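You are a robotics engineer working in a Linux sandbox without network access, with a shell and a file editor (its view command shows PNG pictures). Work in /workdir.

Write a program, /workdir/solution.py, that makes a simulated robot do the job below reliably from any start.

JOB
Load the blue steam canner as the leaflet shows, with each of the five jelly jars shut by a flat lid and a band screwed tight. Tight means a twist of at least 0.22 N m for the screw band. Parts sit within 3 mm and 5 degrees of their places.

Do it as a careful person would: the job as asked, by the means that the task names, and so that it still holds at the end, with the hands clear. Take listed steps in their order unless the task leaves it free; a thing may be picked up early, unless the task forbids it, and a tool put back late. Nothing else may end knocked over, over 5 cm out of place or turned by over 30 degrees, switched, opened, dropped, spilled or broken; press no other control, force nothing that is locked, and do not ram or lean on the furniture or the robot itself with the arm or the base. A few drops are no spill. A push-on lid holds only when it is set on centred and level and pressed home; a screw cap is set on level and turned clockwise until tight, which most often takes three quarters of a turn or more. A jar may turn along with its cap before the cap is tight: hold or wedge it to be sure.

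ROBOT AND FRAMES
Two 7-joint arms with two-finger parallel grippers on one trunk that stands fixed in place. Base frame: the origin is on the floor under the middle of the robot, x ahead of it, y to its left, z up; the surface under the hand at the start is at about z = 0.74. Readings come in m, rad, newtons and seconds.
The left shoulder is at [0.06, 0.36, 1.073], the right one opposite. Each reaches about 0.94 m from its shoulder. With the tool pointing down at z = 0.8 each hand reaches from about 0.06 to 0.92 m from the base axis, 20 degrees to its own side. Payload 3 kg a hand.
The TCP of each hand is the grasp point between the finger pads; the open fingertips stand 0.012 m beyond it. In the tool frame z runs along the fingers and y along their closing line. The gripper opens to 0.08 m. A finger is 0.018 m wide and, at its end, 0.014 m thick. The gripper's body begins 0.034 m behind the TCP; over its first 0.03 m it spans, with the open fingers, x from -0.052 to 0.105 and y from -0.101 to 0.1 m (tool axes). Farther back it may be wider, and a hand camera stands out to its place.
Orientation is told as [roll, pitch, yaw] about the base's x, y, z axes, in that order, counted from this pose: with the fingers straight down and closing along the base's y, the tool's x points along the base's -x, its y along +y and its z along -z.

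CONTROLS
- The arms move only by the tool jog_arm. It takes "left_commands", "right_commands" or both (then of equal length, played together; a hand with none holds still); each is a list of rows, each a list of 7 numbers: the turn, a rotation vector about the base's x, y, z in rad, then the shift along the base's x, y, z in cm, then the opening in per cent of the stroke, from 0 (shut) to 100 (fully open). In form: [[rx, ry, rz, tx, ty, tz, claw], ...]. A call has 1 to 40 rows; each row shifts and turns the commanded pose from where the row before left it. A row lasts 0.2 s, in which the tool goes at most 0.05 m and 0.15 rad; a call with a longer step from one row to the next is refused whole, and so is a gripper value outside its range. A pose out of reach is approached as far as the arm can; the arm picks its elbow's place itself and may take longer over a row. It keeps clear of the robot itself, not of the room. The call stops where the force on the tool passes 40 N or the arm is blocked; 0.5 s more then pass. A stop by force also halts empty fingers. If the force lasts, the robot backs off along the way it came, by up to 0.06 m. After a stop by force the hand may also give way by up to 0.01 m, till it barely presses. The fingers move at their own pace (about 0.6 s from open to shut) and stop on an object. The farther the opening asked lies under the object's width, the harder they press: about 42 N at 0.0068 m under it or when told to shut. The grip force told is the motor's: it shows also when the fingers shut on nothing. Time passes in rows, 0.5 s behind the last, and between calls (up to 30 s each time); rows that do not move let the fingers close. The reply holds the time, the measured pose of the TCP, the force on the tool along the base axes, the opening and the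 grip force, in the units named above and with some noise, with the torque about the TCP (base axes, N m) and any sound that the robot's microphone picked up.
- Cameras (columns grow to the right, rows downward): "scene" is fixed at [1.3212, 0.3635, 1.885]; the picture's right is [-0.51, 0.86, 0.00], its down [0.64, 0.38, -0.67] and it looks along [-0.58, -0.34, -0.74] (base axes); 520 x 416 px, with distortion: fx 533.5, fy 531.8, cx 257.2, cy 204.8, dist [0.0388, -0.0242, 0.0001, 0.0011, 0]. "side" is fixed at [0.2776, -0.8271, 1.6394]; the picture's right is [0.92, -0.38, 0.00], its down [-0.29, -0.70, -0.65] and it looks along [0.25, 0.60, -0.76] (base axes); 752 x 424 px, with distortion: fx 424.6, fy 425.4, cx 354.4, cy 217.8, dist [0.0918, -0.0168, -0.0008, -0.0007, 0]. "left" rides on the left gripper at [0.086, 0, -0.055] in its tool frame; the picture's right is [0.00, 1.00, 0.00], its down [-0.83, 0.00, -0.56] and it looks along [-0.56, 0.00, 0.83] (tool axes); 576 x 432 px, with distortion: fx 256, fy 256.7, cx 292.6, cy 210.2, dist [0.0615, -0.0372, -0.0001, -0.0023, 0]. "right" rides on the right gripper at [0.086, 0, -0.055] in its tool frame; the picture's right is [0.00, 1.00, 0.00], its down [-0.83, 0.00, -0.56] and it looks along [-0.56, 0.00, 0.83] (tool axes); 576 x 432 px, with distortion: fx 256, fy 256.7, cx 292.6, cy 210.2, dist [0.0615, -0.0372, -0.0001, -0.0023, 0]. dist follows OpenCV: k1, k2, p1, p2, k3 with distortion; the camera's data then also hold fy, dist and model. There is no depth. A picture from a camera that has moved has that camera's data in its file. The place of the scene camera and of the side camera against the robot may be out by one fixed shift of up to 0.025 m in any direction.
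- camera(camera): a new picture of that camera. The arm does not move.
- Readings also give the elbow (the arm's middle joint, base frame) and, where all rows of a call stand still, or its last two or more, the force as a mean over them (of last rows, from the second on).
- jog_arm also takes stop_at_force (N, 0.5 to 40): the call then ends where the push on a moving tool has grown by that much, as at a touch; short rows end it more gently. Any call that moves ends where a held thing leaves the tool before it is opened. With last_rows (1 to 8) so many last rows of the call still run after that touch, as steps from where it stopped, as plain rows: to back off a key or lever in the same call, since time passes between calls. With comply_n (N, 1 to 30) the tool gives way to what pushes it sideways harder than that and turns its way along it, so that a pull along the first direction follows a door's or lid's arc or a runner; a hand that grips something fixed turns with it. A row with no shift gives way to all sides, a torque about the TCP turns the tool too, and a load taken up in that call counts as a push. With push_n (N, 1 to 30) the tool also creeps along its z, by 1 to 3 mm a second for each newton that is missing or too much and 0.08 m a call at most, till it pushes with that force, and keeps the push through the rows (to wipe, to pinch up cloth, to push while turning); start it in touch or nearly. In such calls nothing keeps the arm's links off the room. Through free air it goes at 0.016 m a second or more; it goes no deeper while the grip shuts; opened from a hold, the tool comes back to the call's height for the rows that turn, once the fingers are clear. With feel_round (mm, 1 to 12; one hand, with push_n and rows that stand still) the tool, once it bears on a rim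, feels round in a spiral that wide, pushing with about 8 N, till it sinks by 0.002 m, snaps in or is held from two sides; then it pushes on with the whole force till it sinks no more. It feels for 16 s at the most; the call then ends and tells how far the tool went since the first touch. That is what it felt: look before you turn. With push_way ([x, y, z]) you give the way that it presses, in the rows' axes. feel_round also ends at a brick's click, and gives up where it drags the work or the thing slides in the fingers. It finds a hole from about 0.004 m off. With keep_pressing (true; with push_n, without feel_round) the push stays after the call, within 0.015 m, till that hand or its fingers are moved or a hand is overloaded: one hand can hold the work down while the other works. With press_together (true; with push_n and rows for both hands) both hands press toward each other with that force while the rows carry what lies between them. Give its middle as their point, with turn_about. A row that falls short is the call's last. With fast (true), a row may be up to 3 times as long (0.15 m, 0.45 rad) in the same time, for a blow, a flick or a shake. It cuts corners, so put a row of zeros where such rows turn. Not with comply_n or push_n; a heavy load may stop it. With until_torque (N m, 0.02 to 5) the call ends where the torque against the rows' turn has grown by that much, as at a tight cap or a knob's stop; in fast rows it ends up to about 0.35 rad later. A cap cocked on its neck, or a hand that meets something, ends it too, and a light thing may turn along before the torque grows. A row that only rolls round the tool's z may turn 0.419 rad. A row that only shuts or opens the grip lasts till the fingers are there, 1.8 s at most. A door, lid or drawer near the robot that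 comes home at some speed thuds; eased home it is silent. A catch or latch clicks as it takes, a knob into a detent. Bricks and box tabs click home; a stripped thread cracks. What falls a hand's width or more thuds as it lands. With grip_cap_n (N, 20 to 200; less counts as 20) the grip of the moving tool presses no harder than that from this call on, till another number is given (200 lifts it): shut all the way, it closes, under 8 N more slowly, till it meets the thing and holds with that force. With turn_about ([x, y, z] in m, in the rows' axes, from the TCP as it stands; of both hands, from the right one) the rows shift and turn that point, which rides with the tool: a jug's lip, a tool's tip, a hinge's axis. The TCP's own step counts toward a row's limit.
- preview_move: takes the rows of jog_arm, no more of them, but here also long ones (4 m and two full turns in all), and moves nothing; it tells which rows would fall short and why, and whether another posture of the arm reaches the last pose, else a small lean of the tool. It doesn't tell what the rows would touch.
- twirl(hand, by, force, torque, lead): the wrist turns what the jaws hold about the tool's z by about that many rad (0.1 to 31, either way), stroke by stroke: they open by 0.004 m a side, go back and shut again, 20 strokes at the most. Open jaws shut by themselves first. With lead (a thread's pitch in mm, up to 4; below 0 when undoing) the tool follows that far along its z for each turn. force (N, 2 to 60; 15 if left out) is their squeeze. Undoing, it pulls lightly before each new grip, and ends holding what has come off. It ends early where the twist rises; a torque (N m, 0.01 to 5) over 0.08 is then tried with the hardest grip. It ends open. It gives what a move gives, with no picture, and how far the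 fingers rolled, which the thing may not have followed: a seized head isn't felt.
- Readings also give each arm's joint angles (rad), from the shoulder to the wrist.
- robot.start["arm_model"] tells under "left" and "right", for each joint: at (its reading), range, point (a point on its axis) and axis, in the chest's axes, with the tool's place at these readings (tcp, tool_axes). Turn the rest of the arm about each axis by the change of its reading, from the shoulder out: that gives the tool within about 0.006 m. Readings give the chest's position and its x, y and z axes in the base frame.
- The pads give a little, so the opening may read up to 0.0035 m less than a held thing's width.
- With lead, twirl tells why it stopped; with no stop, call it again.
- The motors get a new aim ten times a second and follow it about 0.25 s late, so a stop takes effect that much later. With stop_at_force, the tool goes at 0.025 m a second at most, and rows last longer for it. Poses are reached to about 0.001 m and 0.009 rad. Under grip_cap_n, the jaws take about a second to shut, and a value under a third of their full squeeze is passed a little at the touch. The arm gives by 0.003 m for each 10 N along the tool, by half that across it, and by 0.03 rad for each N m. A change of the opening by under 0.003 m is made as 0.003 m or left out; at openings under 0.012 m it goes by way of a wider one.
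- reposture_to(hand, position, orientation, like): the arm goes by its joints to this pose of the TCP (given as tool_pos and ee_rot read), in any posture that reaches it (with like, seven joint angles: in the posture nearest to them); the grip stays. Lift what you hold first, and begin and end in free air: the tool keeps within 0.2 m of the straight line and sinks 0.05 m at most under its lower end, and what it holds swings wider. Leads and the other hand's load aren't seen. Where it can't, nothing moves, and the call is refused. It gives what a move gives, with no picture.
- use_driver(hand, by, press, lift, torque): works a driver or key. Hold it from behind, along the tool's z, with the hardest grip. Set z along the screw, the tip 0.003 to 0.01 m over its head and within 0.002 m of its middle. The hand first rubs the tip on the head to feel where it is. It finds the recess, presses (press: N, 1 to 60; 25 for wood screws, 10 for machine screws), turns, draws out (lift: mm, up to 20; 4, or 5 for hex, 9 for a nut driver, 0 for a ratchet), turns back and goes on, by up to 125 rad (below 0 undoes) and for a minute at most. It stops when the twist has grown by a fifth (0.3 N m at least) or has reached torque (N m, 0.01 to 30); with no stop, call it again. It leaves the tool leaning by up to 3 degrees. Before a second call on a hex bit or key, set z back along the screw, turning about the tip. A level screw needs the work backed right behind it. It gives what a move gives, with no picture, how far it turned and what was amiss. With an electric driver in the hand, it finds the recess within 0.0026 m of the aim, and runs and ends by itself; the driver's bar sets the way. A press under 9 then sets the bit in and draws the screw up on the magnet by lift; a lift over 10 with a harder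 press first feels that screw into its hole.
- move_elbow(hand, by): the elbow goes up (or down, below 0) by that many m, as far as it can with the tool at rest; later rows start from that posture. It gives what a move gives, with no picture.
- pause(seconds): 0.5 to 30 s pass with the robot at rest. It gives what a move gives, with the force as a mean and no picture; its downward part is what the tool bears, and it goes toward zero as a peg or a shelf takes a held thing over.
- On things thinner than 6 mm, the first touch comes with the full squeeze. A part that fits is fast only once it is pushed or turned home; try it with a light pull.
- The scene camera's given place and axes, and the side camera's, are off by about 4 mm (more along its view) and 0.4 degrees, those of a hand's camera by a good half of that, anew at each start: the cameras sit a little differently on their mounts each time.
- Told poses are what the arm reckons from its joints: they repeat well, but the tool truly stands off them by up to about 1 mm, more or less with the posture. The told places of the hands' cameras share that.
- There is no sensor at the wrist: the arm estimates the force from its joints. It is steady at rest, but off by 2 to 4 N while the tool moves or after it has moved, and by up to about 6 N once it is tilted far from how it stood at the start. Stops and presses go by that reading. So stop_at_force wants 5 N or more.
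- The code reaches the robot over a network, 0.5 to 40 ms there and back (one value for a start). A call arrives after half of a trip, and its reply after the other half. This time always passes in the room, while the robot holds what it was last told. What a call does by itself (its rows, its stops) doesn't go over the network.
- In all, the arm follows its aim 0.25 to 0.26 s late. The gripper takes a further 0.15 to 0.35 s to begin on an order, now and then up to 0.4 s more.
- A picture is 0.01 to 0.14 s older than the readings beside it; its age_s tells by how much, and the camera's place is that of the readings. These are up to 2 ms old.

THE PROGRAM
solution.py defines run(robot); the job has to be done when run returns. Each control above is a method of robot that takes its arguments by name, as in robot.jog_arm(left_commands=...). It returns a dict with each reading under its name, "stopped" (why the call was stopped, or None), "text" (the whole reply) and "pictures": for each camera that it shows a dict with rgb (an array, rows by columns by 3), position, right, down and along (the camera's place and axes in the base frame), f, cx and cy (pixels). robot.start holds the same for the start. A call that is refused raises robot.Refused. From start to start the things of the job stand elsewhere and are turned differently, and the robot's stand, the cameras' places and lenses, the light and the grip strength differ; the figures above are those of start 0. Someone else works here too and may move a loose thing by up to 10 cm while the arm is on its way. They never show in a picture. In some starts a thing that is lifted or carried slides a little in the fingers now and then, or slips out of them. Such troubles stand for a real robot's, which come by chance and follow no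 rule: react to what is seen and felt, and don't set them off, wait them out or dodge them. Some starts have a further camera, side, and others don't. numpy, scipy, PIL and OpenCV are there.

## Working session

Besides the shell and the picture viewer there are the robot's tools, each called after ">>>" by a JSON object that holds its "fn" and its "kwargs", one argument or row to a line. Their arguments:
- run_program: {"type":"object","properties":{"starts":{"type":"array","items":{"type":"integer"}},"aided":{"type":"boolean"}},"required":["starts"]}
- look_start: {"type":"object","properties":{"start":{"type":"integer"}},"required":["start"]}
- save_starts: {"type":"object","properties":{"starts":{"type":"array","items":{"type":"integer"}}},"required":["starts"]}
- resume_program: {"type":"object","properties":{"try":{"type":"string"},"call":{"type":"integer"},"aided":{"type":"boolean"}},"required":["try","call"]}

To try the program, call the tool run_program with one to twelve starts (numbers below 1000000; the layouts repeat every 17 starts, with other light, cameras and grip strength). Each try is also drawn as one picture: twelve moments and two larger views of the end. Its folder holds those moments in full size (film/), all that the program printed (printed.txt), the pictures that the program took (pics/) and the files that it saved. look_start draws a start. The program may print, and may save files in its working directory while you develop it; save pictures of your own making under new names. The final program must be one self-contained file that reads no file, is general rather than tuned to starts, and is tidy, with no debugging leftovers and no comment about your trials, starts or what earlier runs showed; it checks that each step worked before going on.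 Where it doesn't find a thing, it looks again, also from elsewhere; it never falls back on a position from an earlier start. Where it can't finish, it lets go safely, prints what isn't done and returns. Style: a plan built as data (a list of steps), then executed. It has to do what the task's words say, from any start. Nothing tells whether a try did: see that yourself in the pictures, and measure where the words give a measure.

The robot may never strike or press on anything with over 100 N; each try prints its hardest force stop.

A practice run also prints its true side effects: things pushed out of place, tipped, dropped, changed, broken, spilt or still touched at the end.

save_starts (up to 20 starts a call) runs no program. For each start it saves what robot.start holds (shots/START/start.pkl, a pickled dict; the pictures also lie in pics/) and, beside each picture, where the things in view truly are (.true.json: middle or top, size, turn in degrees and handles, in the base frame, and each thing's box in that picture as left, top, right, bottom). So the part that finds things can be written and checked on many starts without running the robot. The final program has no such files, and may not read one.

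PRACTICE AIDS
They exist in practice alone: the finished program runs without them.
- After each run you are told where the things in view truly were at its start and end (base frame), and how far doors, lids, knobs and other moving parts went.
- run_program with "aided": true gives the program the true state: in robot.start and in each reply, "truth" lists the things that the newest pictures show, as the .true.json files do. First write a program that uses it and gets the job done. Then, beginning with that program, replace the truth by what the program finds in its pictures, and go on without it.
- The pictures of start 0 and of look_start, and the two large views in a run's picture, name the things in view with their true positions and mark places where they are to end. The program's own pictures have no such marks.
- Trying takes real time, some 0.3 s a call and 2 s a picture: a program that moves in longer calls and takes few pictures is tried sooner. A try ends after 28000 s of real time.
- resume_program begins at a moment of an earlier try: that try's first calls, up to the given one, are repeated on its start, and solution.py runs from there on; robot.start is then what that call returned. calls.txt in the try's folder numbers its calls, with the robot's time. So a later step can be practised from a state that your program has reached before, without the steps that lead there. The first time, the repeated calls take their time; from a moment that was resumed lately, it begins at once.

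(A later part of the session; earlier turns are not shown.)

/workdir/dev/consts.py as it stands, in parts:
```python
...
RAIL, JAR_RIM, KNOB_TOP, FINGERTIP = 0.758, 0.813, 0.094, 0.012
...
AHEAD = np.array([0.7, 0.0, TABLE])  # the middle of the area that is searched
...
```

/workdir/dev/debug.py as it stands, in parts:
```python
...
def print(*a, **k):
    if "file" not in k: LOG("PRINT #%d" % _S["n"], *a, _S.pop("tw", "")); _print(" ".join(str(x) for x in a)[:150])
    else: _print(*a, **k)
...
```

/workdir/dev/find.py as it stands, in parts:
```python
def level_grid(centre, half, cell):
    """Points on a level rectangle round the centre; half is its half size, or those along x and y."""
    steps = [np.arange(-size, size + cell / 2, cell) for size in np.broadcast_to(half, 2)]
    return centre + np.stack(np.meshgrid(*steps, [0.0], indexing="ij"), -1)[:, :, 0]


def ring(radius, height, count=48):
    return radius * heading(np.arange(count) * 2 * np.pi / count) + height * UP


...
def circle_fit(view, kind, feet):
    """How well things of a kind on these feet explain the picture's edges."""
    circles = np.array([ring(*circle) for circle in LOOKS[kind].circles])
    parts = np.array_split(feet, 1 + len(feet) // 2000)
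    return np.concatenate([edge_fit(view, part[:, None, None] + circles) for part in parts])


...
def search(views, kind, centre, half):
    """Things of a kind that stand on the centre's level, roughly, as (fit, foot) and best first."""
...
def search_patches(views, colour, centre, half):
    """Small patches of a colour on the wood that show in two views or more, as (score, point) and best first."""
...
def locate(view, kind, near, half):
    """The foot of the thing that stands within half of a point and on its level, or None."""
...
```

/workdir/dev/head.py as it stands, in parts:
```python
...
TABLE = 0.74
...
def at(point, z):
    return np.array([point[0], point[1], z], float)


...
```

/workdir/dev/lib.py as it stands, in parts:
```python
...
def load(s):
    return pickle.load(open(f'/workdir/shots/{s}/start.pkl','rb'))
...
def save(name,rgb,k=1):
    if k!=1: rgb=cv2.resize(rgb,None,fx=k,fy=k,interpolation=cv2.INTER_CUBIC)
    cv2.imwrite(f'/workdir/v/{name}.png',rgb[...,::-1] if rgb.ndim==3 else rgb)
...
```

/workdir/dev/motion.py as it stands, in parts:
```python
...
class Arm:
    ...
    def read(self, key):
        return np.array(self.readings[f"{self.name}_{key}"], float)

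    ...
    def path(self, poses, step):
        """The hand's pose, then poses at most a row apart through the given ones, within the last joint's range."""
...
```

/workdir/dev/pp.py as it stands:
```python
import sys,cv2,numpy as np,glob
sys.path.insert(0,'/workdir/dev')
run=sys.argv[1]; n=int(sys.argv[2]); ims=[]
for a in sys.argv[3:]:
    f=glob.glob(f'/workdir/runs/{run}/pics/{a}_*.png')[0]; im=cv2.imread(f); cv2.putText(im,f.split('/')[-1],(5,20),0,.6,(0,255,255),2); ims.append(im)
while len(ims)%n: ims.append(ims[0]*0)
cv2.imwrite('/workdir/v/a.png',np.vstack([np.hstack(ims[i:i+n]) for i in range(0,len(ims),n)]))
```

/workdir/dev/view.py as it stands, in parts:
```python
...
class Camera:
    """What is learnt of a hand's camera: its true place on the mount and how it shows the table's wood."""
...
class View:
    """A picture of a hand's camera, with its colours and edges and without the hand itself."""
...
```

View /workdir/runs/063_start414/film.png

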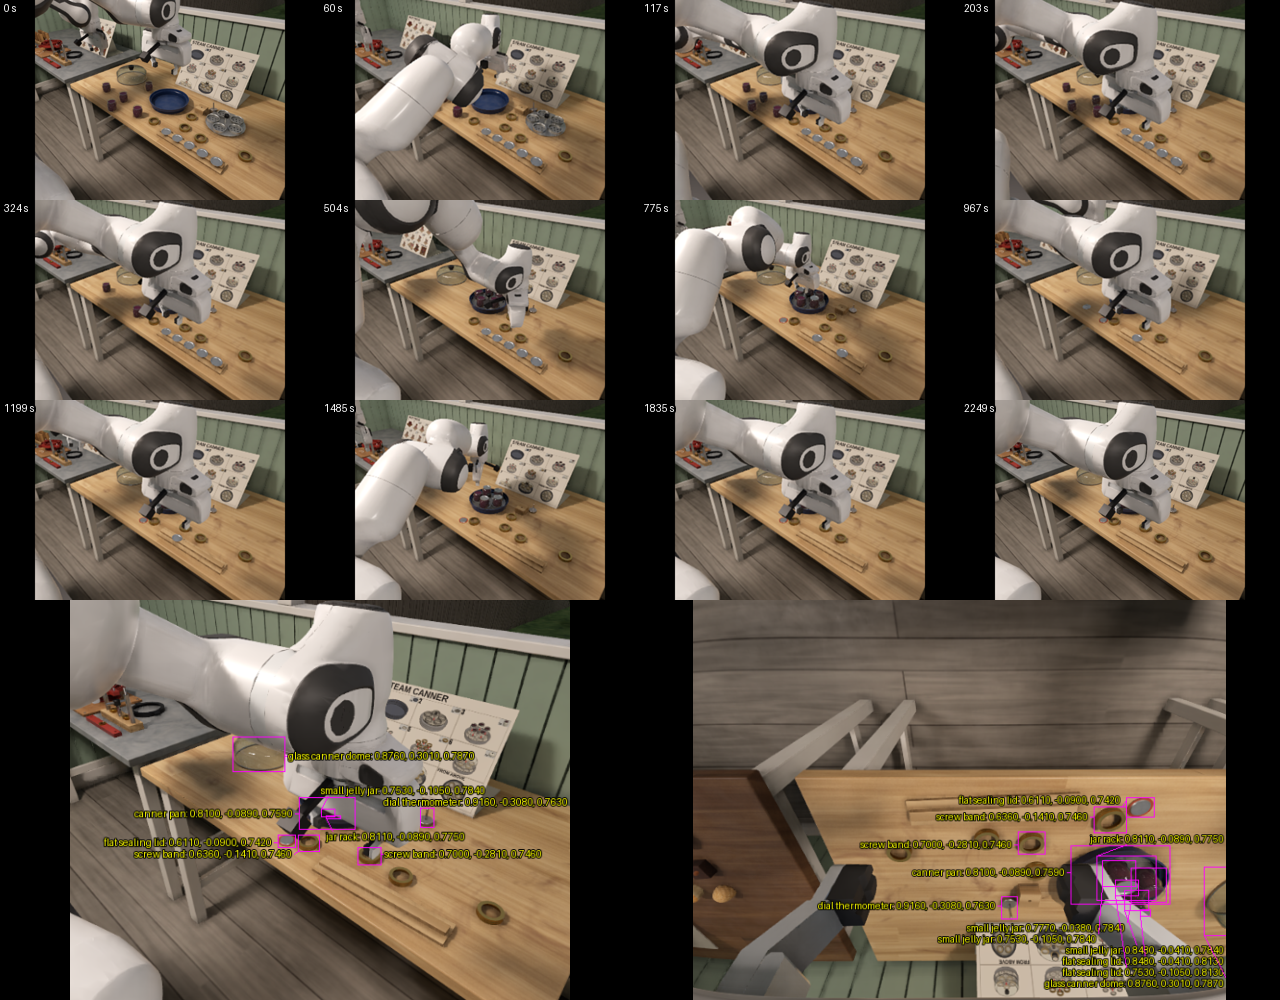

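```bash
cd /workdir; cat > dev/pl.py <<'E'
# pl.py RUN [t0 t1]: the pictures of a clean run with their call numbers, times and camera places
import sys,glob,json,os
run=sys.argv[1]; t0,t1=(float(sys.argv[2]),float(sys.argv[3])) if len(sys.argv)>2 else (0,1e9)
cams=[l.split() for l in open(f'/workdir/runs/{run}/calls.txt') if l.split()[3:4]==['camera']]
pics=sorted((f for f in glob.glob(f'/workdir/runs/{run}/pics/*.json') if not os.path.basename(f).startswith('000')),key=lambda f:int(os.path.basename(f).split('_')[0]))
for c,f in zip(cams,pics):
    if t0<=float(c[1])<=t1:
        j=json.load(open(f)); print(f"#{c[0]} {c[1]}s {os.path.basename(f)[:-5]} {[round(x,2) for x in j['position']]}",end=' | ')
print(len(cams),len(pics))
E
python3 dev/pl.py 063_start414 500 1300
```

```text
#273 504.4s 313_right [0.55, -0.3, 0.96] | #275 511.0s 315_right [0.67, -0.43, 0.96] | #277 514.4s 317_right [0.61, -0.46, 0.84] | #279 520.1s 319_right [0.55, -0.31, 0.93] | #288 539.1s 329_right [0.75, -0.22, 0.92] | #296 547.5s 337_right [0.76, -0.22, 0.92] | #298 550.3s 339_right [0.56, -0.32, 0.95] | #300 554.5s 341_right [0.69, -0.3, 0.96] | #302 557.5s 343_right [0.7, -0.24, 0.95] | #304 561.1s 346_right [0.66, -0.33, 0.95] | #306 564.7s 348_right [0.57, -0.32, 0.95] | #308 568.2s 350_right [0.53, -0.24, 0.95] | #324 607.0s 367_left [0.45, 0.32, 1.13] | #327 612.2s 370_right [0.45, -0.24, 1.13] | #329 614.6s 372_right [0.54, -0.15, 1.13] | #331 617.5s 374_right [0.62, -0.38, 1.12] | #334 624.4s 378_left [0.54, 0.05, 1.13] | #336 627.4s 380_left [0.62, 0.28, 1.12] | #339 641.2s 383_right [0.8, -0.16, 0.95] | #341 646.0s 385_right [0.67, -0.1, 0.95] | #343 650.2s 387_right [0.62, -0.02, 0.95] | #345 654.4s 389_right [0.55, 0.08, 0.96] | #347 661.0s 392_right [0.71, 0.05, 0.96] | #349 665.6s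 394_right [0.62, -0.02, 0.82] | #365 691.7s 410_left [0.45, 0.24, 1.13] | #368 697.0s 414_right [0.45, -0.32, 1.13] | #370 699.3s 416_right [0.54, -0.23, 1.13] | #372 702.3s 418_right [0.62, -0.46, 1.12] | #375 709.5s 421_left [0.54, -0.03, 1.13] | #377 712.5s 423_left [0.62, 0.2, 1.12] | #380 725.9s 426_right [0.8, -0.16, 0.95] | #382 730.7s 428_right [0.67, -0.1, 0.95] | #384 735.1s 431_right [0.61, -0.58, 0.95] | #386 740.7s 433_right [0.57, -0.42, 0.96] | #388 744.9s 435_right [0.54, -0.54, 0.96] | #390 748.7s 437_right [0.61, -0.58, 0.84] | #392 754.7s 439_right [0.57, -0.42, 0.93] | #394 758.9s 441_right [0.54, -0.54, 0.93] | #402 775.0s 450_right [0.66, -0.09, 0.92] | #409 782.1s 457_right [0.66, -0.08, 0.92] | #411 785.4s 459_right [0.74, -0.14, 0.94] | #413 786.7s 461_right [0.73, -0.14, 0.87] | #423 802.3s 471_right [0.8, -0.18, 0.93] | #425 806.5s 473_right [0.86, -0.15, 0.96] | #427 807.9s 475_right [0.86, -0.14, 0.89] | #437 822.9s 486_right [0.89, -0.09, 0.95] | #443 836.1s 492_left [0.45, 0.32, 1.13] | #446 841.4s 495_right [0.45, -0.24, 1.13] | #448 843.8s 497_right [0.54, -0.15, 1.13] | #450 846.7s 499_right [0.62, -0.38, 1.12] | #453 853.6s 502_left [0.54, 0.05, 1.13] | #455 856.5s 504_left [0.62, 0.28, 1.12] | #458 870.4s 508_right [0.82, -0.12, 0.95] | #460 875.5s 510_right [0.68, -0.06, 0.95] | #462 880.0s 512_right [0.61, -0.52, 0.95] | #464 885.6s 514_right [0.56, -0.36, 0.96] | #466 889.8s 516_right [0.54, -0.48, 0.96] | #468 895.0s 518_right [0.69, -0.45, 0.95] | #470 898.5s 520_right [0.63, -0.51, 0.95] | #472 902.1s 522_right [0.54, -0.48, 0.95] | #474 905.6s 524_right [0.53, -0.39, 0.95] | #490 949.3s 541_left [0.45, 0.24, 1.13] | #493 954.6s 544_right [0.45, -0.32, 1.13] | #495 956.9s 546_right [0.54, -0.23, 1.13] | #497 959.9s 548_right [0.62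, -0.46, 1.12] | #500 967.2s 552_left [0.54, -0.03, 1.13] | #502 970.1s 554_left [0.62, 0.2, 1.12] | #505 983.5s 557_right [0.82, -0.12, 0.95] | #507 988.7s 559_right [0.68, -0.06, 0.95] | #509 993.1s 561_right [0.62, -0.03, 0.95] | #511 997.3s 563_right [0.54, 0.08, 0.96] | #513 1002.0s 565_right [0.62, -0.02, 0.82] | #522 1015.9s 574_right [0.82, -0.12, 0.92] | #530 1024.3s 583_right [0.82, -0.11, 0.92] | #532 1028.3s 585_right [0.92, -0.2, 0.95] | #534 1032.7s 587_right [0.88, -0.29, 0.95] | #536 1037.0s 589_right [0.79, -0.28, 0.95] | #542 1050.2s 595_left [0.45, 0.32, 1.13] | #545 1055.4s 598_right [0.45, -0.24, 1.13] | #547 1057.8s 600_right [0.54, -0.15, 1.13] | #549 1060.7s 602_right [0.62, -0.38, 1.12] | #552 1067.6s 605_left [0.54, 0.05, 1.13] | #554 1070.5s 607_left [0.62, 0.28, 1.12] | #557 1083.9s 611_right [0.8, -0.19, 0.95] | #559 1088.7s 613_right [0.67, -0.13, 0.95] | #561 1095.7s 615_right [0.9, -0.1, 0.95] | #563 1100.1s 617_right [0.87, -0.18, 0.95] | #565 1107.7s 619_right [0.78, -0.04, 0.95] | #572 1124.2s 626_left [0.45, 0.24, 1.13] | #575 1129.5s 629_right [0.45, -0.32, 1.13] | #577 1131.9s 631_right [0.54, -0.23, 1.13] | #579 1134.8s 633_right [0.62, -0.46, 1.12] | #582 1142.1s 637_left [0.54, -0.03, 1.13] | #584 1145.0s 639_left [0.62, 0.2, 1.12] | #587 1159.6s 642_right [0.8, -0.19, 0.95] | #589 1164.4s 644_right [0.67, -0.12, 0.95] | #591 1171.5s 646_right [0.88, -0.06, 0.95] | #593 1175.8s 648_right [0.86, -0.15, 0.95] | #595 1183.4s 650_right [0.77, -0.01, 0.95] | #602 1198.5s 658_left [0.45, 0.28, 1.13] | #605 1203.6s 661_right [0.45, -0.28, 1.13] | #607 1206.0s 663_right [0.54, -0.19, 1.13] | #609 1208.9s 665_right [0.62, -0.42, 1.12] | #612 1216.0s 668_left [0.54, 0.01, 1.13] | #614 1218.9s 670_left [0.62, 0.24, 1.12] | #617 1232.0s 673_right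 [0.8, -0.19, 0.95] | #619 1236.8s 675_right [0.67, -0.12, 0.95] | #621 1240.2s 677_right [0.56, -0.36, 0.95] | #623 1244.3s 679_right [0.55, -0.24, 0.96] | #625 1250.9s 681_right [0.68, -0.34, 0.96] | #627 1253.9s 683_right [0.7, -0.29, 0.95] | #629 1257.5s 685_right [0.66, -0.37, 0.95] | #631 1261.0s 687_right [0.56, -0.36, 0.95] | #633 1264.6s 690_right [0.53, -0.27, 0.95] | 332 332
```

```bash
cd /workdir; python3 dev/pl.py 063_start414 1300 1700; python3 dev/pp.py 063_start414 3 387 394 563 565 663 668
```

```text
#649 1309.4s 706_left [0.45, 0.32, 1.13] | #652 1314.6s 709_right [0.45, -0.24, 1.13] | #654 1317.0s 711_right [0.54, -0.15, 1.13] | #656 1319.9s 713_right [0.62, -0.38, 1.12] | #659 1326.8s 716_left [0.54, 0.05, 1.13] | #661 1329.8s 718_left [0.62, 0.28, 1.12] | #664 1342.1s 722_right [0.8, -0.19, 0.95] | #666 1346.8s 724_right [0.67, -0.12, 0.95] | #668 1351.0s 726_right [0.62, -0.02, 0.95] | #670 1355.2s 728_right [0.54, 0.08, 0.96] | #672 1359.8s 730_right [0.62, -0.02, 0.82] | #680 1372.8s 738_right [0.67, -0.14, 0.92] | #688 1381.2s 746_right [0.67, -0.14, 0.92] | #690 1384.2s 748_right [0.75, -0.16, 0.94] | #692 1385.6s 750_right [0.75, -0.16, 0.87] | #702 1401.0s 760_right [0.8, -0.18, 0.93] | #704 1405.3s 762_right [0.73, -0.14, 0.94] | #706 1406.7s 764_right [0.73, -0.13, 0.87] | #716 1421.5s 775_right [0.77, -0.17, 0.93] | #718 1427.5s 777_right [0.92, -0.18, 0.95] | #720 1431.8s 779_right [0.88, -0.27, 0.95] | #722 1436.2s 781_right [0.79, -0.27, 0.95] | #729 1450.3s 788_left [0.45, 0.32, 1.13] | #732 1455.6s 791_right [0.45, -0.24, 1.13] | #734 1458.0s 793_right [0.54, -0.15, 1.13] | #736 1460.9s 795_right [0.62, -0.38, 1.12] | #739 1467.8s 798_left [0.54, 0.05, 1.13] | #741 1470.8s 800_left [0.62, 0.28, 1.12] | #744 1484.9s 804_right [0.83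, -0.11, 0.95] | #746 1490.2s 806_right [0.69, -0.06, 0.95] | #748 1497.1s 808_right [0.94, -0.31, 0.95] | #750 1501.5s 810_right [0.88, -0.39, 0.95] | #752 1505.8s 812_right [0.79, -0.38, 0.95] | #754 1510.2s 814_right [0.77, -0.29, 0.95] | #760 1524.9s 820_left [0.45, 0.24, 1.13] | #763 1530.2s 823_right [0.45, -0.32, 1.13] | #765 1532.6s 825_right [0.54, -0.23, 1.13] | #767 1535.5s 827_right [0.62, -0.46, 1.12] | #770 1542.8s 830_left [0.54, -0.03, 1.13] | #772 1545.8s 832_left [0.62, 0.2, 1.12] | #775 1560.3s 835_right [0.83, -0.11, 0.95] | #777 1565.6s 838_right [0.69, -0.06, 0.95] | #779 1572.9s 840_right [0.88, -0.05, 0.95] | #781 1577.2s 842_right [0.86, -0.14, 0.95] | #783 1584.8s 844_right [0.76, -0.0, 0.95] | #790 1600.2s 851_left [0.45, 0.28, 1.13] | #793 1605.3s 854_right [0.45, -0.28, 1.13] | #795 1607.7s 856_right [0.54, -0.19, 1.13] | #797 1610.6s 858_right [0.62, -0.42, 1.12] | #800 1617.7s 861_left [0.54, 0.01, 1.13] | #802 1620.7s 863_left [0.62, 0.24, 1.12] | #805 1635.2s 866_right [0.83, -0.11, 0.95] | #807 1640.5s 868_right [0.69, -0.06, 0.95] | #809 1647.6s 870_right [0.9, -0.09, 0.95] | #811 1652.0s 873_right [0.87, -0.18, 0.95] | #813 1659.6s 875_right [0.78, -0.04, 0.95] | #820 1675.1s 882_left [0.45, 0.32, 1.13] | #823 1680.3s 885_right [0.45, -0.24, 1.13] | #825 1682.7s 887_right [0.54, -0.15, 1.13] | #827 1685.6s 889_right [0.62, -0.38, 1.12] | #830 1692.5s 892_left [0.54, 0.05, 1.13] | #832 1695.5s 894_left [0.62, 0.28, 1.12] | 332 332
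```

View /workdir/v/a.png

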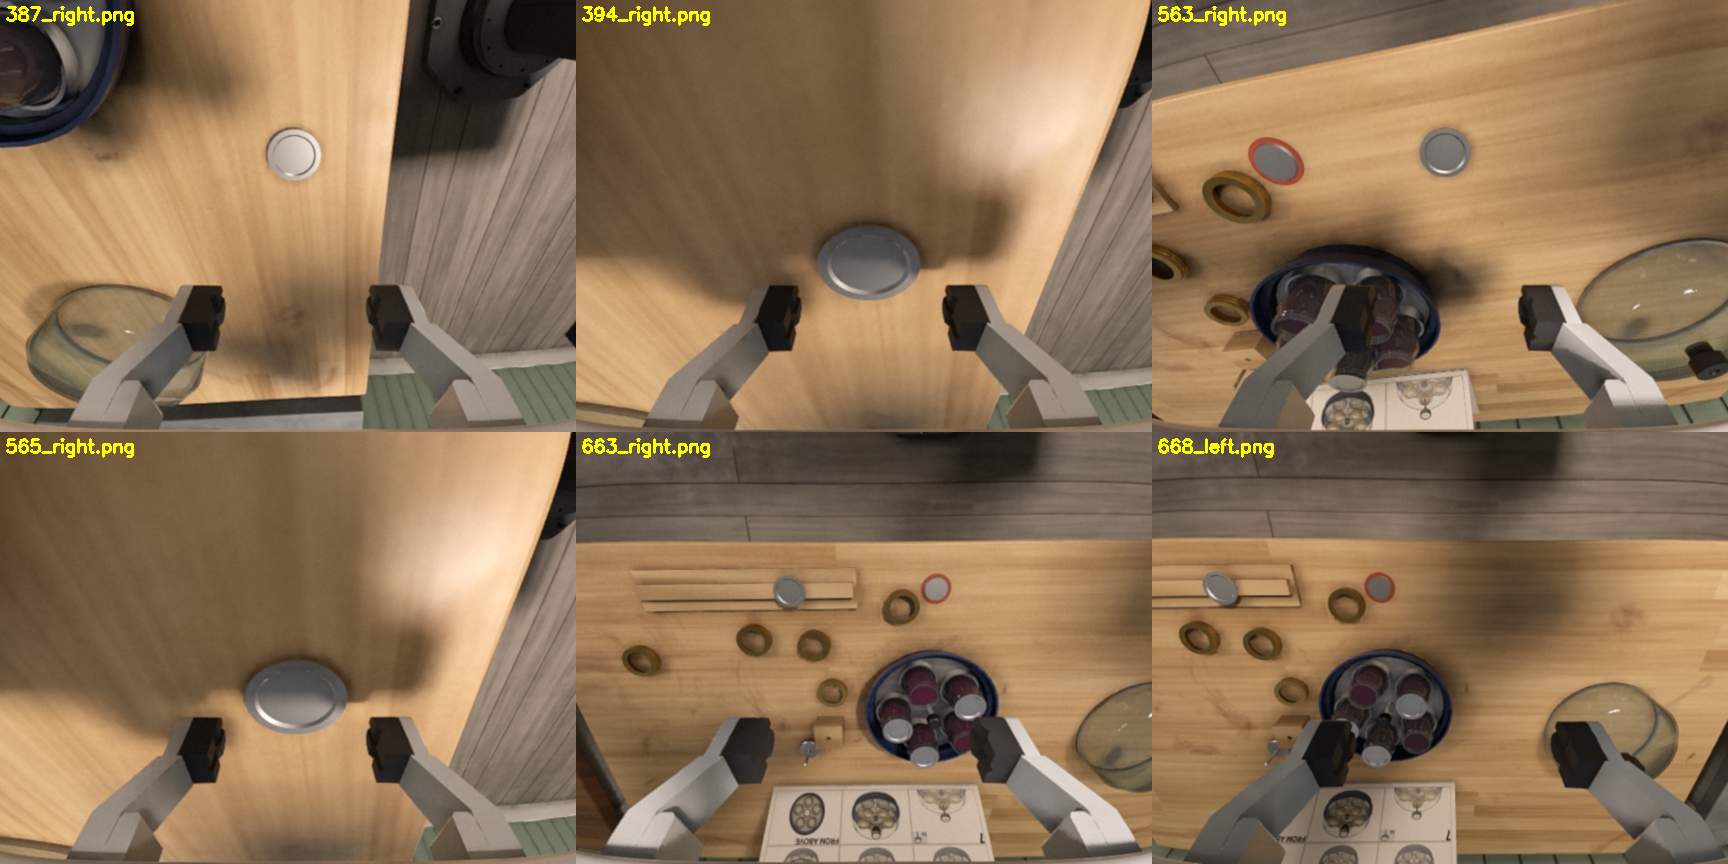

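```bash
cd /workdir; cat >> dev/dv.py <<'E'
import json
def PV(run,n,cams={},opening=.08):
    """A View of a clean run's picture (mount not calibrated)."""
    f=glob.glob(f'/workdir/runs/{run}/pics/{int(n):03d}_*.png')[0]; h=f[:-4].split('_')[-1]
    def mk(f,cam):
        j=json.load(open(f[:-3]+'json')); j['rgb']=cv2.imread(f)[...,::-1].copy()
        for k in ('position','right','down','along'): j[k]=np.array(j[k])
        B=np.array([j['right'],j['down'],j['along']]).T; own=np.array([[0,1,0],[-.829,0,-.559],[-.559,0,.829]]).T
        tool=Rotation.from_matrix(B@own.T).as_matrix(); tcp=j['position']-tool@[.086,0,-.055]
        return View(j,cam,tcp,tool,opening)
    if (run,h) not in cams:
        cams[run,h]=Camera(); mk(sorted(g for g in glob.glob(f'/workdir/runs/{run}/pics/*_{h}.png') if '/000_' not in g)[0],cams[run,h])
    return mk(f,cams[run,h])
E
cat > dev/t42.py <<'E'
from dv import *
run='063_start414'; pan=np.array([.81,-.089,.74])
for ns in ((788,791,793,795,798,800),(820,823,825,827,830,832),(851,854,856,858,861,863)):
    vs=[PV(run,n) for n in ns]
    for z in (RAIL,TABLE):
        print(z,[(round(float(s),2),f[:2].round(3).tolist()) for s,f in search(vs,'lid',at(pan,z),(.32,.66))][:8])
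    print('patch',[(round(float(s),2),f[:2].round(3).tolist()) for s,f in search_patches(vs,'metal',pan,(.32,.66))][:10])
    f=np.array([[.611,-.09,.74]])
    print([ (round(float(circle_fit(v,'lid',level_grid(f[0],.006,.001).reshape(-1,3)).max()),2), round(float(v.read(v.colours['metal'],f+ring(.012,.002)).mean()),2)) for v in vs])
v=vs[2]; save('a',np.hstack([v.picture['rgb'],np.dstack([v.colours['jelly'],v.colours['gold'],v.colours['metal']])*255]).astype(np.uint8),1)
E
cd dev; python3 t42.py
```

```text
0.758 [(0.12, [0.906, -0.055]), (0.12, [0.864, -0.147])]
0.74 [(0.11, [0.924, -0.049])]
patch [(0.46, [1.032, -0.179]), (0.34, [0.79, -0.067]), (0.32, [0.79, -0.115]), (0.31, [0.932, -0.085]), (0.3, [0.888, -0.063]), (0.3, [0.81, -0.177]), (0.27, [0.854, -0.005]), (0.26, [0.788, -0.003]), (0.2, [0.91, -0.177]), (0.18, [0.726, -0.051])]
[(0.32, 0.0), (0.59, 0.28), (0.6, 0.0), (0.58, 0.0), (0.56, 0.0), (0.3, 0.0)]
0.758 [(0.13, [0.902, -0.045])]
0.74 [(0.13, [0.918, -0.031])]
patch [(0.53, [1.034, -0.185]), (0.39, [0.852, -0.081]), (0.3, [0.91, -0.035]), (0.3, [0.854, -0.005]), (0.29, [0.79, -0.115]), (0.29, [0.86, -0.203]), (0.28, [0.854, -0.143]), (0.27, [0.798, -0.173]), (0.27, [0.926, -0.099]), (0.19, [0.784, -0.001])]
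[(0.35, 0.0), (0.59, 0.27), (0.61, 0.0), (0.22, 0.0), (0.57, 0.0), (0.57, 0.0)]
0.758 [(0.12, [0.906, -0.049])]
0.74 [(0.11, [0.924, -0.041])]
patch [(0.48, [1.034, -0.187]), (0.35, [0.856, -0.071]), (0.34, [0.804, -0.105]), (0.33, [0.856, -0.147]), (0.32, [0.932, -0.079]), (0.29, [0.86, -0.211]), (0.27, [0.794, -0.057]), (0.24, [0.786, -0.003]), (0.18, [0.726, -0.051]), (0.14, [0.908, -0.311])]
[(0.34, 0.0), (0.58, 0.36), (0.6, 0.0), (0.57, 0.0), (0.56, 0.0), (0.41, 0.0)]
```

View /workdir/v/a.png

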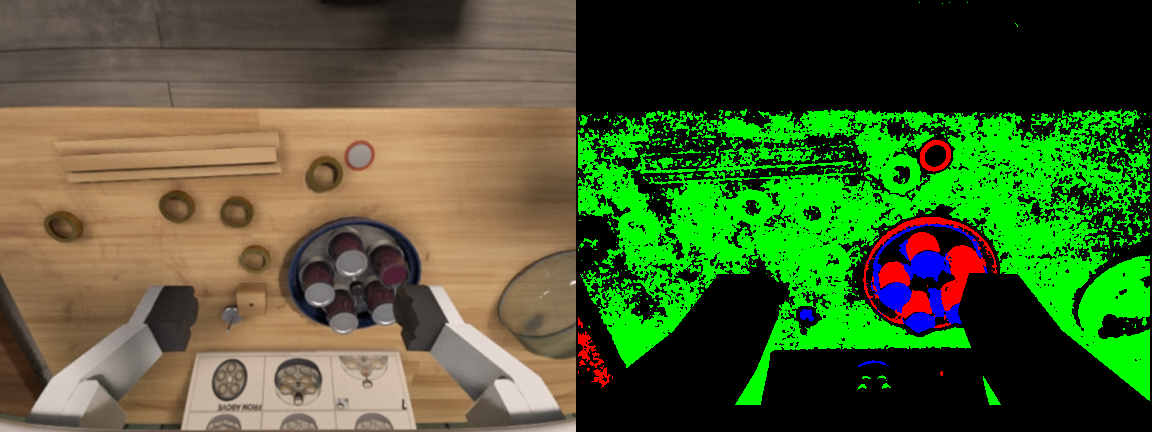

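```bash
cd /workdir/dev; cat > t43.py <<'E'
from dv import *
def tones(v):
    rgb=cv2.GaussianBlur(v.picture['rgb'].astype(np.float32),(0,0),.7)
    return rgb,np.log(rgb+8)@np.float32([[1,0,-1],[.5,-1,.5],[1/3]*3]).T
for run in sorted(glob.glob('/workdir/runs/06[23]_*')+glob.glob('/workdir/runs/052_*')):
    run=os.path.basename(run); s=run[4:]+' '
    for h in ('left','right'):
        n=sorted(os.path.basename(g)[:3] for g in glob.glob(f'/workdir/runs/{run}/pics/*_{h}.png') if '/000_' not in g)[0]
        cams={}; v=PV(run,n,cams); rgb,t=tones(v)
        g=level_grid(AHEAD,(.1,.45),.004).reshape(-1,3)
        T=v.read(t,g); ok=(v.read(v.free,g)>.99)&(T[:,0]>.2)&(abs(T[:,1])<.08)&(v.read(rgb,g).max(1)<250)
        new=np.median(T[ok],0); s+=f" | {h[0]} {new.round(2)} d {(cams[run,h].wood-new).round(2)} n {ok.sum()}"
    print(s)
E
python3 t43.py
```

```text
start306  | l [ 0.42 -0.05  5.08] d [0.01 0.   0.02] n 5760 | r [ 0.52 -0.07  5.11] d [-0.01  0.    0.03] n 5397
start308  | l [ 0.62 -0.04  4.9 ] d [-0.18  0.02 -0.06] n 6026 | r [ 0.58 -0.06  4.92] d [-0.07  0.03 -0.1 ] n 5682
start309  | l [ 0.34 -0.05  4.97] d [ 0.04 -0.   -0.  ] n 5028 | r [ 0.5  -0.02  4.97] d [-0.02  0.   -0.09] n 4197
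start310  | l [ 0.47 -0.06  4.9 ] d [ 0.    0.   -0.05] n 5413 | r [ 0.58 -0.04  4.93] d [-0.01  0.   -0.02] n 3716
start312  | l [ 0.41 -0.04  5.14] d [-0.08  0.01 -0.26] n 6324 | r [ 0.44 -0.05  4.96] d [-0.01  0.   -0.12] n 6164
start314  | l [ 0.37 -0.04  5.12] d [ 0.04 -0.01 -0.02] n 5493 | r [ 0.45 -0.04  4.99] d [ 0.01 -0.   -0.07] n 4520
start315  | l [ 0.42 -0.04  5.06] d [-0.01 -0.   -0.02] n 5974 | r [ 0.4  -0.03  5.07] d [ 0.01 -0.   -0.03] n 4406
start316  | l [ 0.34 -0.06  4.92] d [0.   0.   0.22] n 4344 | r [ 0.47 -0.06  5.05] d [-0.01  0.    0.05] n 4933
start319  | l [ 0.33 -0.01  5.02] d [ 0.03 -0.01  0.06] n 4660 | r [ 0.21 -0.06  4.9 ] d [ 0.02 -0.    0.01] n 442
start320  | l [ 0.42 -0.04  5.08] d [ 0.   -0.   -0.05] n 6226 | r [ 0.46 -0.05  5.12] d [-0.   0.  -0.1] n 5918
start321  | l [ 0.27 -0.03  5.03] d [ 0.03 -0.01  0.01] n 4322 | r [ 0.34 -0.03  4.85] d [ 0.02 -0.01  0.  ] n 3598
start322  | l [ 0.39 -0.05  4.83] d [ 0.04 -0.    0.09] n 5646 | r [ 0.47 -0.04  4.95] d [ 0.01 -0.    0.05] n 5548
start400  | l [ 0.42 -0.04  5.06] d [ 0. -0.  0.] n 5973 | r [ 0.45 -0.03  5.02] d [ 0.01 -0.   -0.08] n 4421
start401  | l [ 0.31 -0.04  4.99] d [ 0.06 -0.01  0.14] n 3846 | r [ 0.37 -0.03  4.96] d [ 0.01 -0.    0.05] n 4908
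start402  | l [ 0.54 -0.06  4.82] d [-0.01  0.    0.05] n 5213 | r [ 0.53 -0.05  4.91] d [-0.01  0.01 -0.1 ] n 3507
start403  | l [ 0.49 -0.04  4.87] d [-0.01 -0.   -0.  ] n 6217 | r [ 0.5  -0.06  5.  ] d [-0.    0.    0.01] n 5782
start404  | l [ 0.33 -0.04  4.95] d [ 0.02 -0.01  0.09] n 4569 | r [ 0.44 -0.06  5.08] d [ 0.   -0.    0.03] n 5944
start405  | l [ 0.39 -0.04  5.09] d [ 0.01 -0.   -0.07] n 6138 | r [ 0.48 -0.03  5.06] d [ 0.    0.   -0.09] n 5911
start406  | l [ 0.42 -0.03  5.02] d [ 0.01 -0.   -0.05] n 5201 | r [ 0.48 -0.02  5.08] d [-0.    0.   -0.09] n 3929
start407  | l [ 0.47 -0.04  4.85] d [ 0.05 -0.01  0.06] n 6295 | r [ 0.46 -0.05  4.96] d [ 0.01 -0.    0.04] n 5428
start408  | l [ 0.53 -0.05  4.68] d [-0.02  0.01  0.02] n 6385 | r [ 0.57 -0.06  5.13] d [-0.01  0.01  0.01] n 5497
start409  | l [ 0.42 -0.04  5.09] d [ 0.03 -0.   -0.03] n 5363 | r [ 0.53 -0.04  4.89] d [-0.01  0.   -0.1 ] n 5643
start410  | l [ 0.57 -0.04  4.75] d [-0.09  0.01 -0.04] n 5920 | r [ 0.56 -0.04  4.85] d [-0.02  0.01 -0.08] n 5718
start411  | l [ 0.45 -0.06  4.76] d [0.02 0.   0.06] n 4947 | r [ 0.55 -0.06  4.88] d [-0.02  0.01  0.01] n 4336
start412  | l [ 0.41 -0.04  5.04] d [ 0.04 -0.    0.03] n 5225 | r [ 0.49 -0.03  4.91] d [ 0.01 -0.   -0.  ] n 3710
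start413  | l [ 0.47 -0.06  4.88] d [-0.06  0.01 -0.11] n 5526 | r [ 0.58 -0.05  4.9 ] d [-0.12  0.03 -0.13] n 4854
start414  | l [ 0.6  -0.06  4.84] d [-0.29  0.05 -0.08] n 6535 | r [ 0.59 -0.05  5.04] d [-0.3   0.05 -0.21] n 6247
start415  | l [ 0.38 -0.05  5.13] d [ 0.03 -0.01  0.03] n 5501 | r [ 0.45 -0.04  5.16] d [ 0.02 -0.   -0.08] n 3412
start416  | l [ 0.38 -0.05  4.91] d [ 0.04 -0.    0.04] n 5377 | r [ 0.43 -0.05  4.93] d [ 0.02 -0.    0.07] n 4575
start417  | l [ 0.49 -0.05  5.05] d [-0.03  0.   -0.08] n 6059 | r [ 0.51 -0.05  5.06] d [-0.02  0.02 -0.21] n 4434
start418  | l [ 0.43 -0.05  4.91] d [ 0.03 -0.    0.16] n 5332 | r [ 0.5  -0.05  5.02] d [-0.01  0.   -0.  ] n 4883
start419  | l [ 0.46 -0.03  4.86] d [ 0.   -0.    0.07] n 5254 | r [ 0.45 -0.03  5.11] d [ 0.01  0.   -0.04] n 3384
start420  | l [ 0.49 -0.05  4.73] d [-0.01 -0.   -0.01] n 6229 | r [ 0.56 -0.05  4.94] d [-0.06  0.01 -0.14] n 6023
start421  | l [ 0.41 -0.04  4.92] d [ 0.04 -0.01  0.1 ] n 5432 | r [ 0.38 -0.05  4.95] d [ 0.02 -0.01  0.06] n 5959
start422  | l [ 0.41 -0.03  4.95] d [ 0.01 -0.   -0.07] n 6198 | r [ 0.47 -0.03  5.09] d [ 0.    0.   -0.11] n 5923
start423  | l [ 0.59 -0.06  4.78] d [-0.05  0.01 -0.1 ] n 5113 | r [ 0.53 -0.06  5.03] d [-0.01  0.01 -0.05] n 3918
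```

```bash
cd /workdir; tail -1 runs/063_start418/calls.txt; python3 dev/pl.py 063_start418 1130 1480
```

```text
967 1778.6 s reposture_to
#663 1132.5s 717_right [0.45, -0.24, 1.13] | #665 1135.3s 719_right [0.34, -0.09, 1.13] | #667 1138.5s 721_right [0.51, -0.32, 1.12] | #670 1144.6s 724_left [0.34, 0.11, 1.13] | #672 1147.8s 726_left [0.51, 0.34, 1.12] | #675 1158.1s 729_right [0.62, -0.07, 0.95] | #677 1161.9s 731_right [0.64, -0.02, 0.95] | #679 1168.5s 733_right [0.47, 0.0, 0.96] | #681 1172.7s 736_right [0.54, -0.1, 0.96] | #687 1182.8s 742_left [0.45, 0.32, 1.13] | #690 1188.1s 745_right [0.45, -0.24, 1.13] | #692 1190.9s 747_right [0.34, -0.09, 1.13] | #694 1194.1s 749_right [0.51, -0.32, 1.12] | #697 1200.2s 752_left [0.34, 0.11, 1.13] | #699 1203.4s 754_left [0.51, 0.34, 1.12] | #702 1215.1s 757_right [0.64, -0.02, 0.95] | #704 1221.7s 759_right [0.47, 0.0, 0.96] | #706 1226.0s 761_right [0.54, -0.1, 0.96] | #713 1238.1s 769_left [0.45, 0.24, 1.13] | #716 1243.4s 772_right [0.45, -0.32, 1.13] | #718 1246.2s 774_right [0.34, -0.17, 1.13] | #720 1249.4s 776_right [0.51, -0.4, 1.12] | #723 1255.5s 779_left [0.34, 0.03, 1.13] | #725 1258.7s 781_left [0.51, 0.26, 1.12] | #728 1270.4s 784_right [0.64, -0.02, 0.95] | #730 1277.0s 786_right [0.47, 0.0, 0.96] | #732 1281.2s 788_right [0.54, -0.1, 0.96] | #738 1291.5s 794_left [0.45, 0.28, 1.13] | #741 1296.7s 797_right [0.45, -0.28, 1.13] | #743 1299.5s 799_right [0.34, -0.13, 1.13] | #745 1302.7s 802_right [0.51, -0.36, 1.12] | #748 1308.8s 805_left [0.34, 0.07, 1.13] | #750 1312.0s 807_left [0.51, 0.3, 1.12] | #753 1324.0s 810_right [0.64, -0.02, 0.95] | #755 1330.7s 812_right [0.47, 0.0, 0.96] | #757 1334.9s 814_right [0.54, -0.1, 0.96] | #764 1346.8s 821_left [0.45, 0.32, 1.13] | #767 1352.1s 824_right [0.45, -0.24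, 1.13] | #769 1354.9s 826_right [0.34, -0.09, 1.13] | #771 1358.1s 828_right [0.51, -0.32, 1.12] | #774 1364.2s 831_left [0.34, 0.11, 1.13] | #776 1367.4s 833_left [0.51, 0.34, 1.12] | #779 1378.8s 837_right [0.64, -0.02, 0.95] | #781 1385.5s 839_right [0.47, 0.0, 0.96] | #783 1389.7s 841_right [0.54, -0.1, 0.96] | #789 1400.2s 847_left [0.45, 0.24, 1.13] | #792 1405.5s 850_right [0.45, -0.32, 1.13] | #794 1408.3s 852_right [0.34, -0.17, 1.13] | #796 1411.5s 854_right [0.51, -0.4, 1.12] | #799 1417.6s 857_left [0.34, 0.03, 1.13] | #801 1420.8s 859_left [0.51, 0.26, 1.12] | #804 1432.8s 862_right [0.64, -0.02, 0.95] | #806 1439.4s 864_right [0.47, 0.0, 0.96] | #808 1443.6s 866_right [0.54, -0.1, 0.96] | #815 1455.3s 874_left [0.45, 0.28, 1.13] | #818 1460.5s 877_right [0.45, -0.28, 1.13] | #820 1463.2s 879_right [0.34, -0.13, 1.13] | #822 1466.5s 881_right [0.51, -0.36, 1.12] | #825 1472.6s 884_left [0.34, 0.07, 1.13] | #827 1475.8s 886_left [0.51, 0.3, 1.12] | 229 229
```

View /workdir/runs/063_start418/film.png

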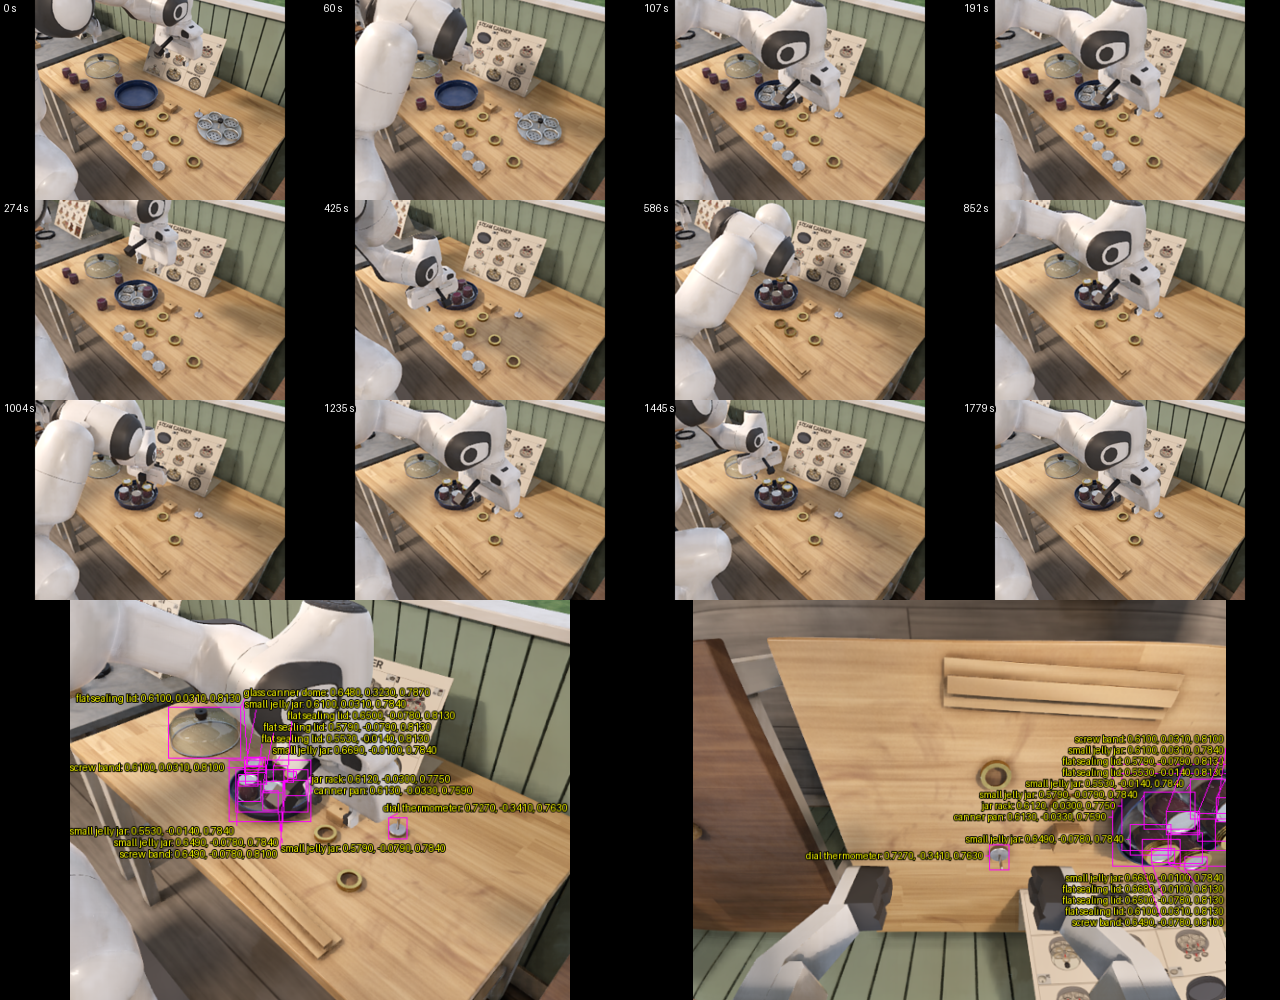

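```bash
cd /workdir; python3 dev/pp.py 063_start418 3 729 731 733; cat > dev/t44.py <<'E'
from dv import *
run='063_start418'
for n in (729,731,733,736):
    v=PV(run,n)
    for seat in ([.553,-.014,.8076],[.579,-.079,.8076]):
        seat=np.array(seat); f=locate(v,'band',seat,.007)
        feet=level_grid(seat,.007,.001).reshape(-1,3); fit=circle_fit(v,'band',feet); b=feet[fit.argmax()]
        print(n,seat[:2],f,round(fit.max(),2),(b-seat).round(4),round(v.read(v.colours['gold'],b+ring(.022,.013)).mean(),2))
E
cd dev; python3 t44.py; cat t41.py
```

```text
729 [ 0.553 -0.014] [ 0.557375  -0.0149375  0.8076   ] 0.26 [ 0.004 -0.001  0.   ] 0.55
729 [ 0.579 -0.079] None 0.26 [0.003 0.    0.   ] 0.19
731 [ 0.553 -0.014] None 0.26 [0.004 0.002 0.   ] 0.0
731 [ 0.579 -0.079] None 0.2 [0.002 0.007 0.   ] 0.0
733 [ 0.553 -0.014] None 0.23 [-0.003  0.     0.   ] 0.0
733 [ 0.579 -0.079] None 0.24 [-0.005  0.005  0.   ] 0.01
736 [ 0.553 -0.014] None 0.24 [-0.003 -0.004  0.   ] 0.0
736 [ 0.579 -0.079] None 0.18 [-0.003 -0.004  0.   ] 0.0
from dv import *
for pat,kind,z,half in (('lid-?-on_lower','lid',.8115,.028),('jar-5-in_check','lid',.8115,.028),('lid-?-on_check','band',.8076,.012)):
  n=0;best=[]
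  for p,v in CS('0[45][51]_start*/c*_'+pat):
    near=at(v.tcp,z); f=locate(v,kind,near,half); n+=1
    best.append(circle_fit(v,kind,level_grid(near,half,0.001).reshape(-1,3)).max())
    if f is not None: print('FP',p['name'],((f-near)*1e3).round(),circle_fit(v,kind,f[None]).round(2))
  print(pat,n,np.sort(best)[-8:].round(2))
```

View /workdir/v/a.png

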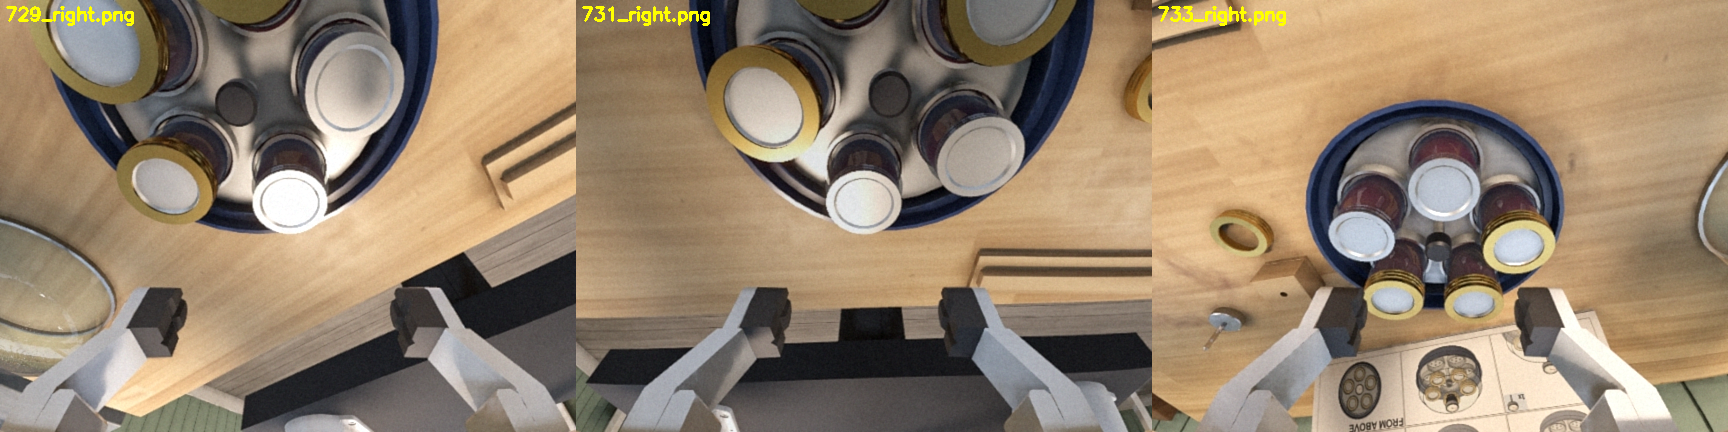

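```bash
cd /workdir; python3 dev/pl.py 063_start423 430 620
```

```text
#255 430.1s 292_right [0.51, -0.48, 0.84] | #264 445.2s 301_right [0.71, -0.0, 0.92] | #272 453.5s 310_right [0.71, -0.0, 0.92] | #274 457.2s 312_right [0.52, -0.42, 0.95] | #276 458.8s 314_right [0.52, -0.42, 0.84] | #285 473.8s 323_right [0.71, -0.12, 0.92] | #292 481.2s 331_right [0.71, -0.13, 0.92] | #294 484.5s 333_right [0.51, -0.35, 0.95] | #296 486.1s 335_right [0.51, -0.36, 0.84] | #305 500.9s 344_right [0.56, -0.04, 0.92] | #313 509.2s 353_right [0.56, -0.04, 0.92] | #315 514.9s 355_right [0.72, -0.02, 0.93] | #317 518.3s 357_right [0.72, -0.06, 0.95] | #319 519.7s 359_right [0.72, -0.06, 0.88] | #329 534.9s 370_right [0.75, -0.05, 0.94] | #331 538.1s 372_right [0.52, -0.29, 0.95] | #333 539.7s 374_right [0.52, -0.29, 0.84] | #342 554.8s 383_right [0.69, -0.01, 0.92] | #350 563.3s 392_right [0.69, -0.0, 0.92] | #358 577.8s 400_right [0.62, 0.09, 0.92] | #360 584.6s 402_right [0.78, 0.07, 0.93] | #362 589.3s 405_right [0.69, -0.0, 0.93] | #368 600.2s 411_left [0.45, 0.32, 1.13] | #371 605.5s 414_right [0.45, -0.24, 1.13] | #373 608.3s 416_right [0.42, -0.04, 1.13] | #375 611.5s 418_right [0.59, -0.27, 1.12] | #378 617.8s 421_left [0.42, 0.16, 1.13] | 226 226
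```

```bash
cd /workdir; python3 dev/pp.py 063_start423 3 374 383 392 400 402 405; awk '$1>=333 && $1<=362' runs/063_start423/calls.txt | tr '\n' ';'
```

```text
333 539.7 s camera;334 540.9 s jog_arm;335 542.0 s jog_arm;336 543.1 s jog_arm;337 544.3 s jog_arm;338 547.6 s jog_arm;339 549.7 s jog_arm;340 551.0 s jog_arm;341 554.8 s jog_arm;342 554.8 s camera;343 555.9 s jog_arm;344 557.1 s jog_arm;345 558.2 s jog_arm;346 559.5 s jog_arm;347 560.6 s jog_arm;348 562.1 s jog_arm;349 563.3 s jog_arm;350 563.3 s camera;351 568.1 s jog_arm;352 569.4 s jog_arm;353 572.3 s jog_arm;354 574.3 s jog_arm;355 575.2 s jog_arm;356 576.7 s jog_arm;357 577.8 s jog_arm;358 577.8 s camera;359 584.6 s jog_arm;360 584.6 s camera;361 589.3 s jog_arm;362 589.3 s camera;
```

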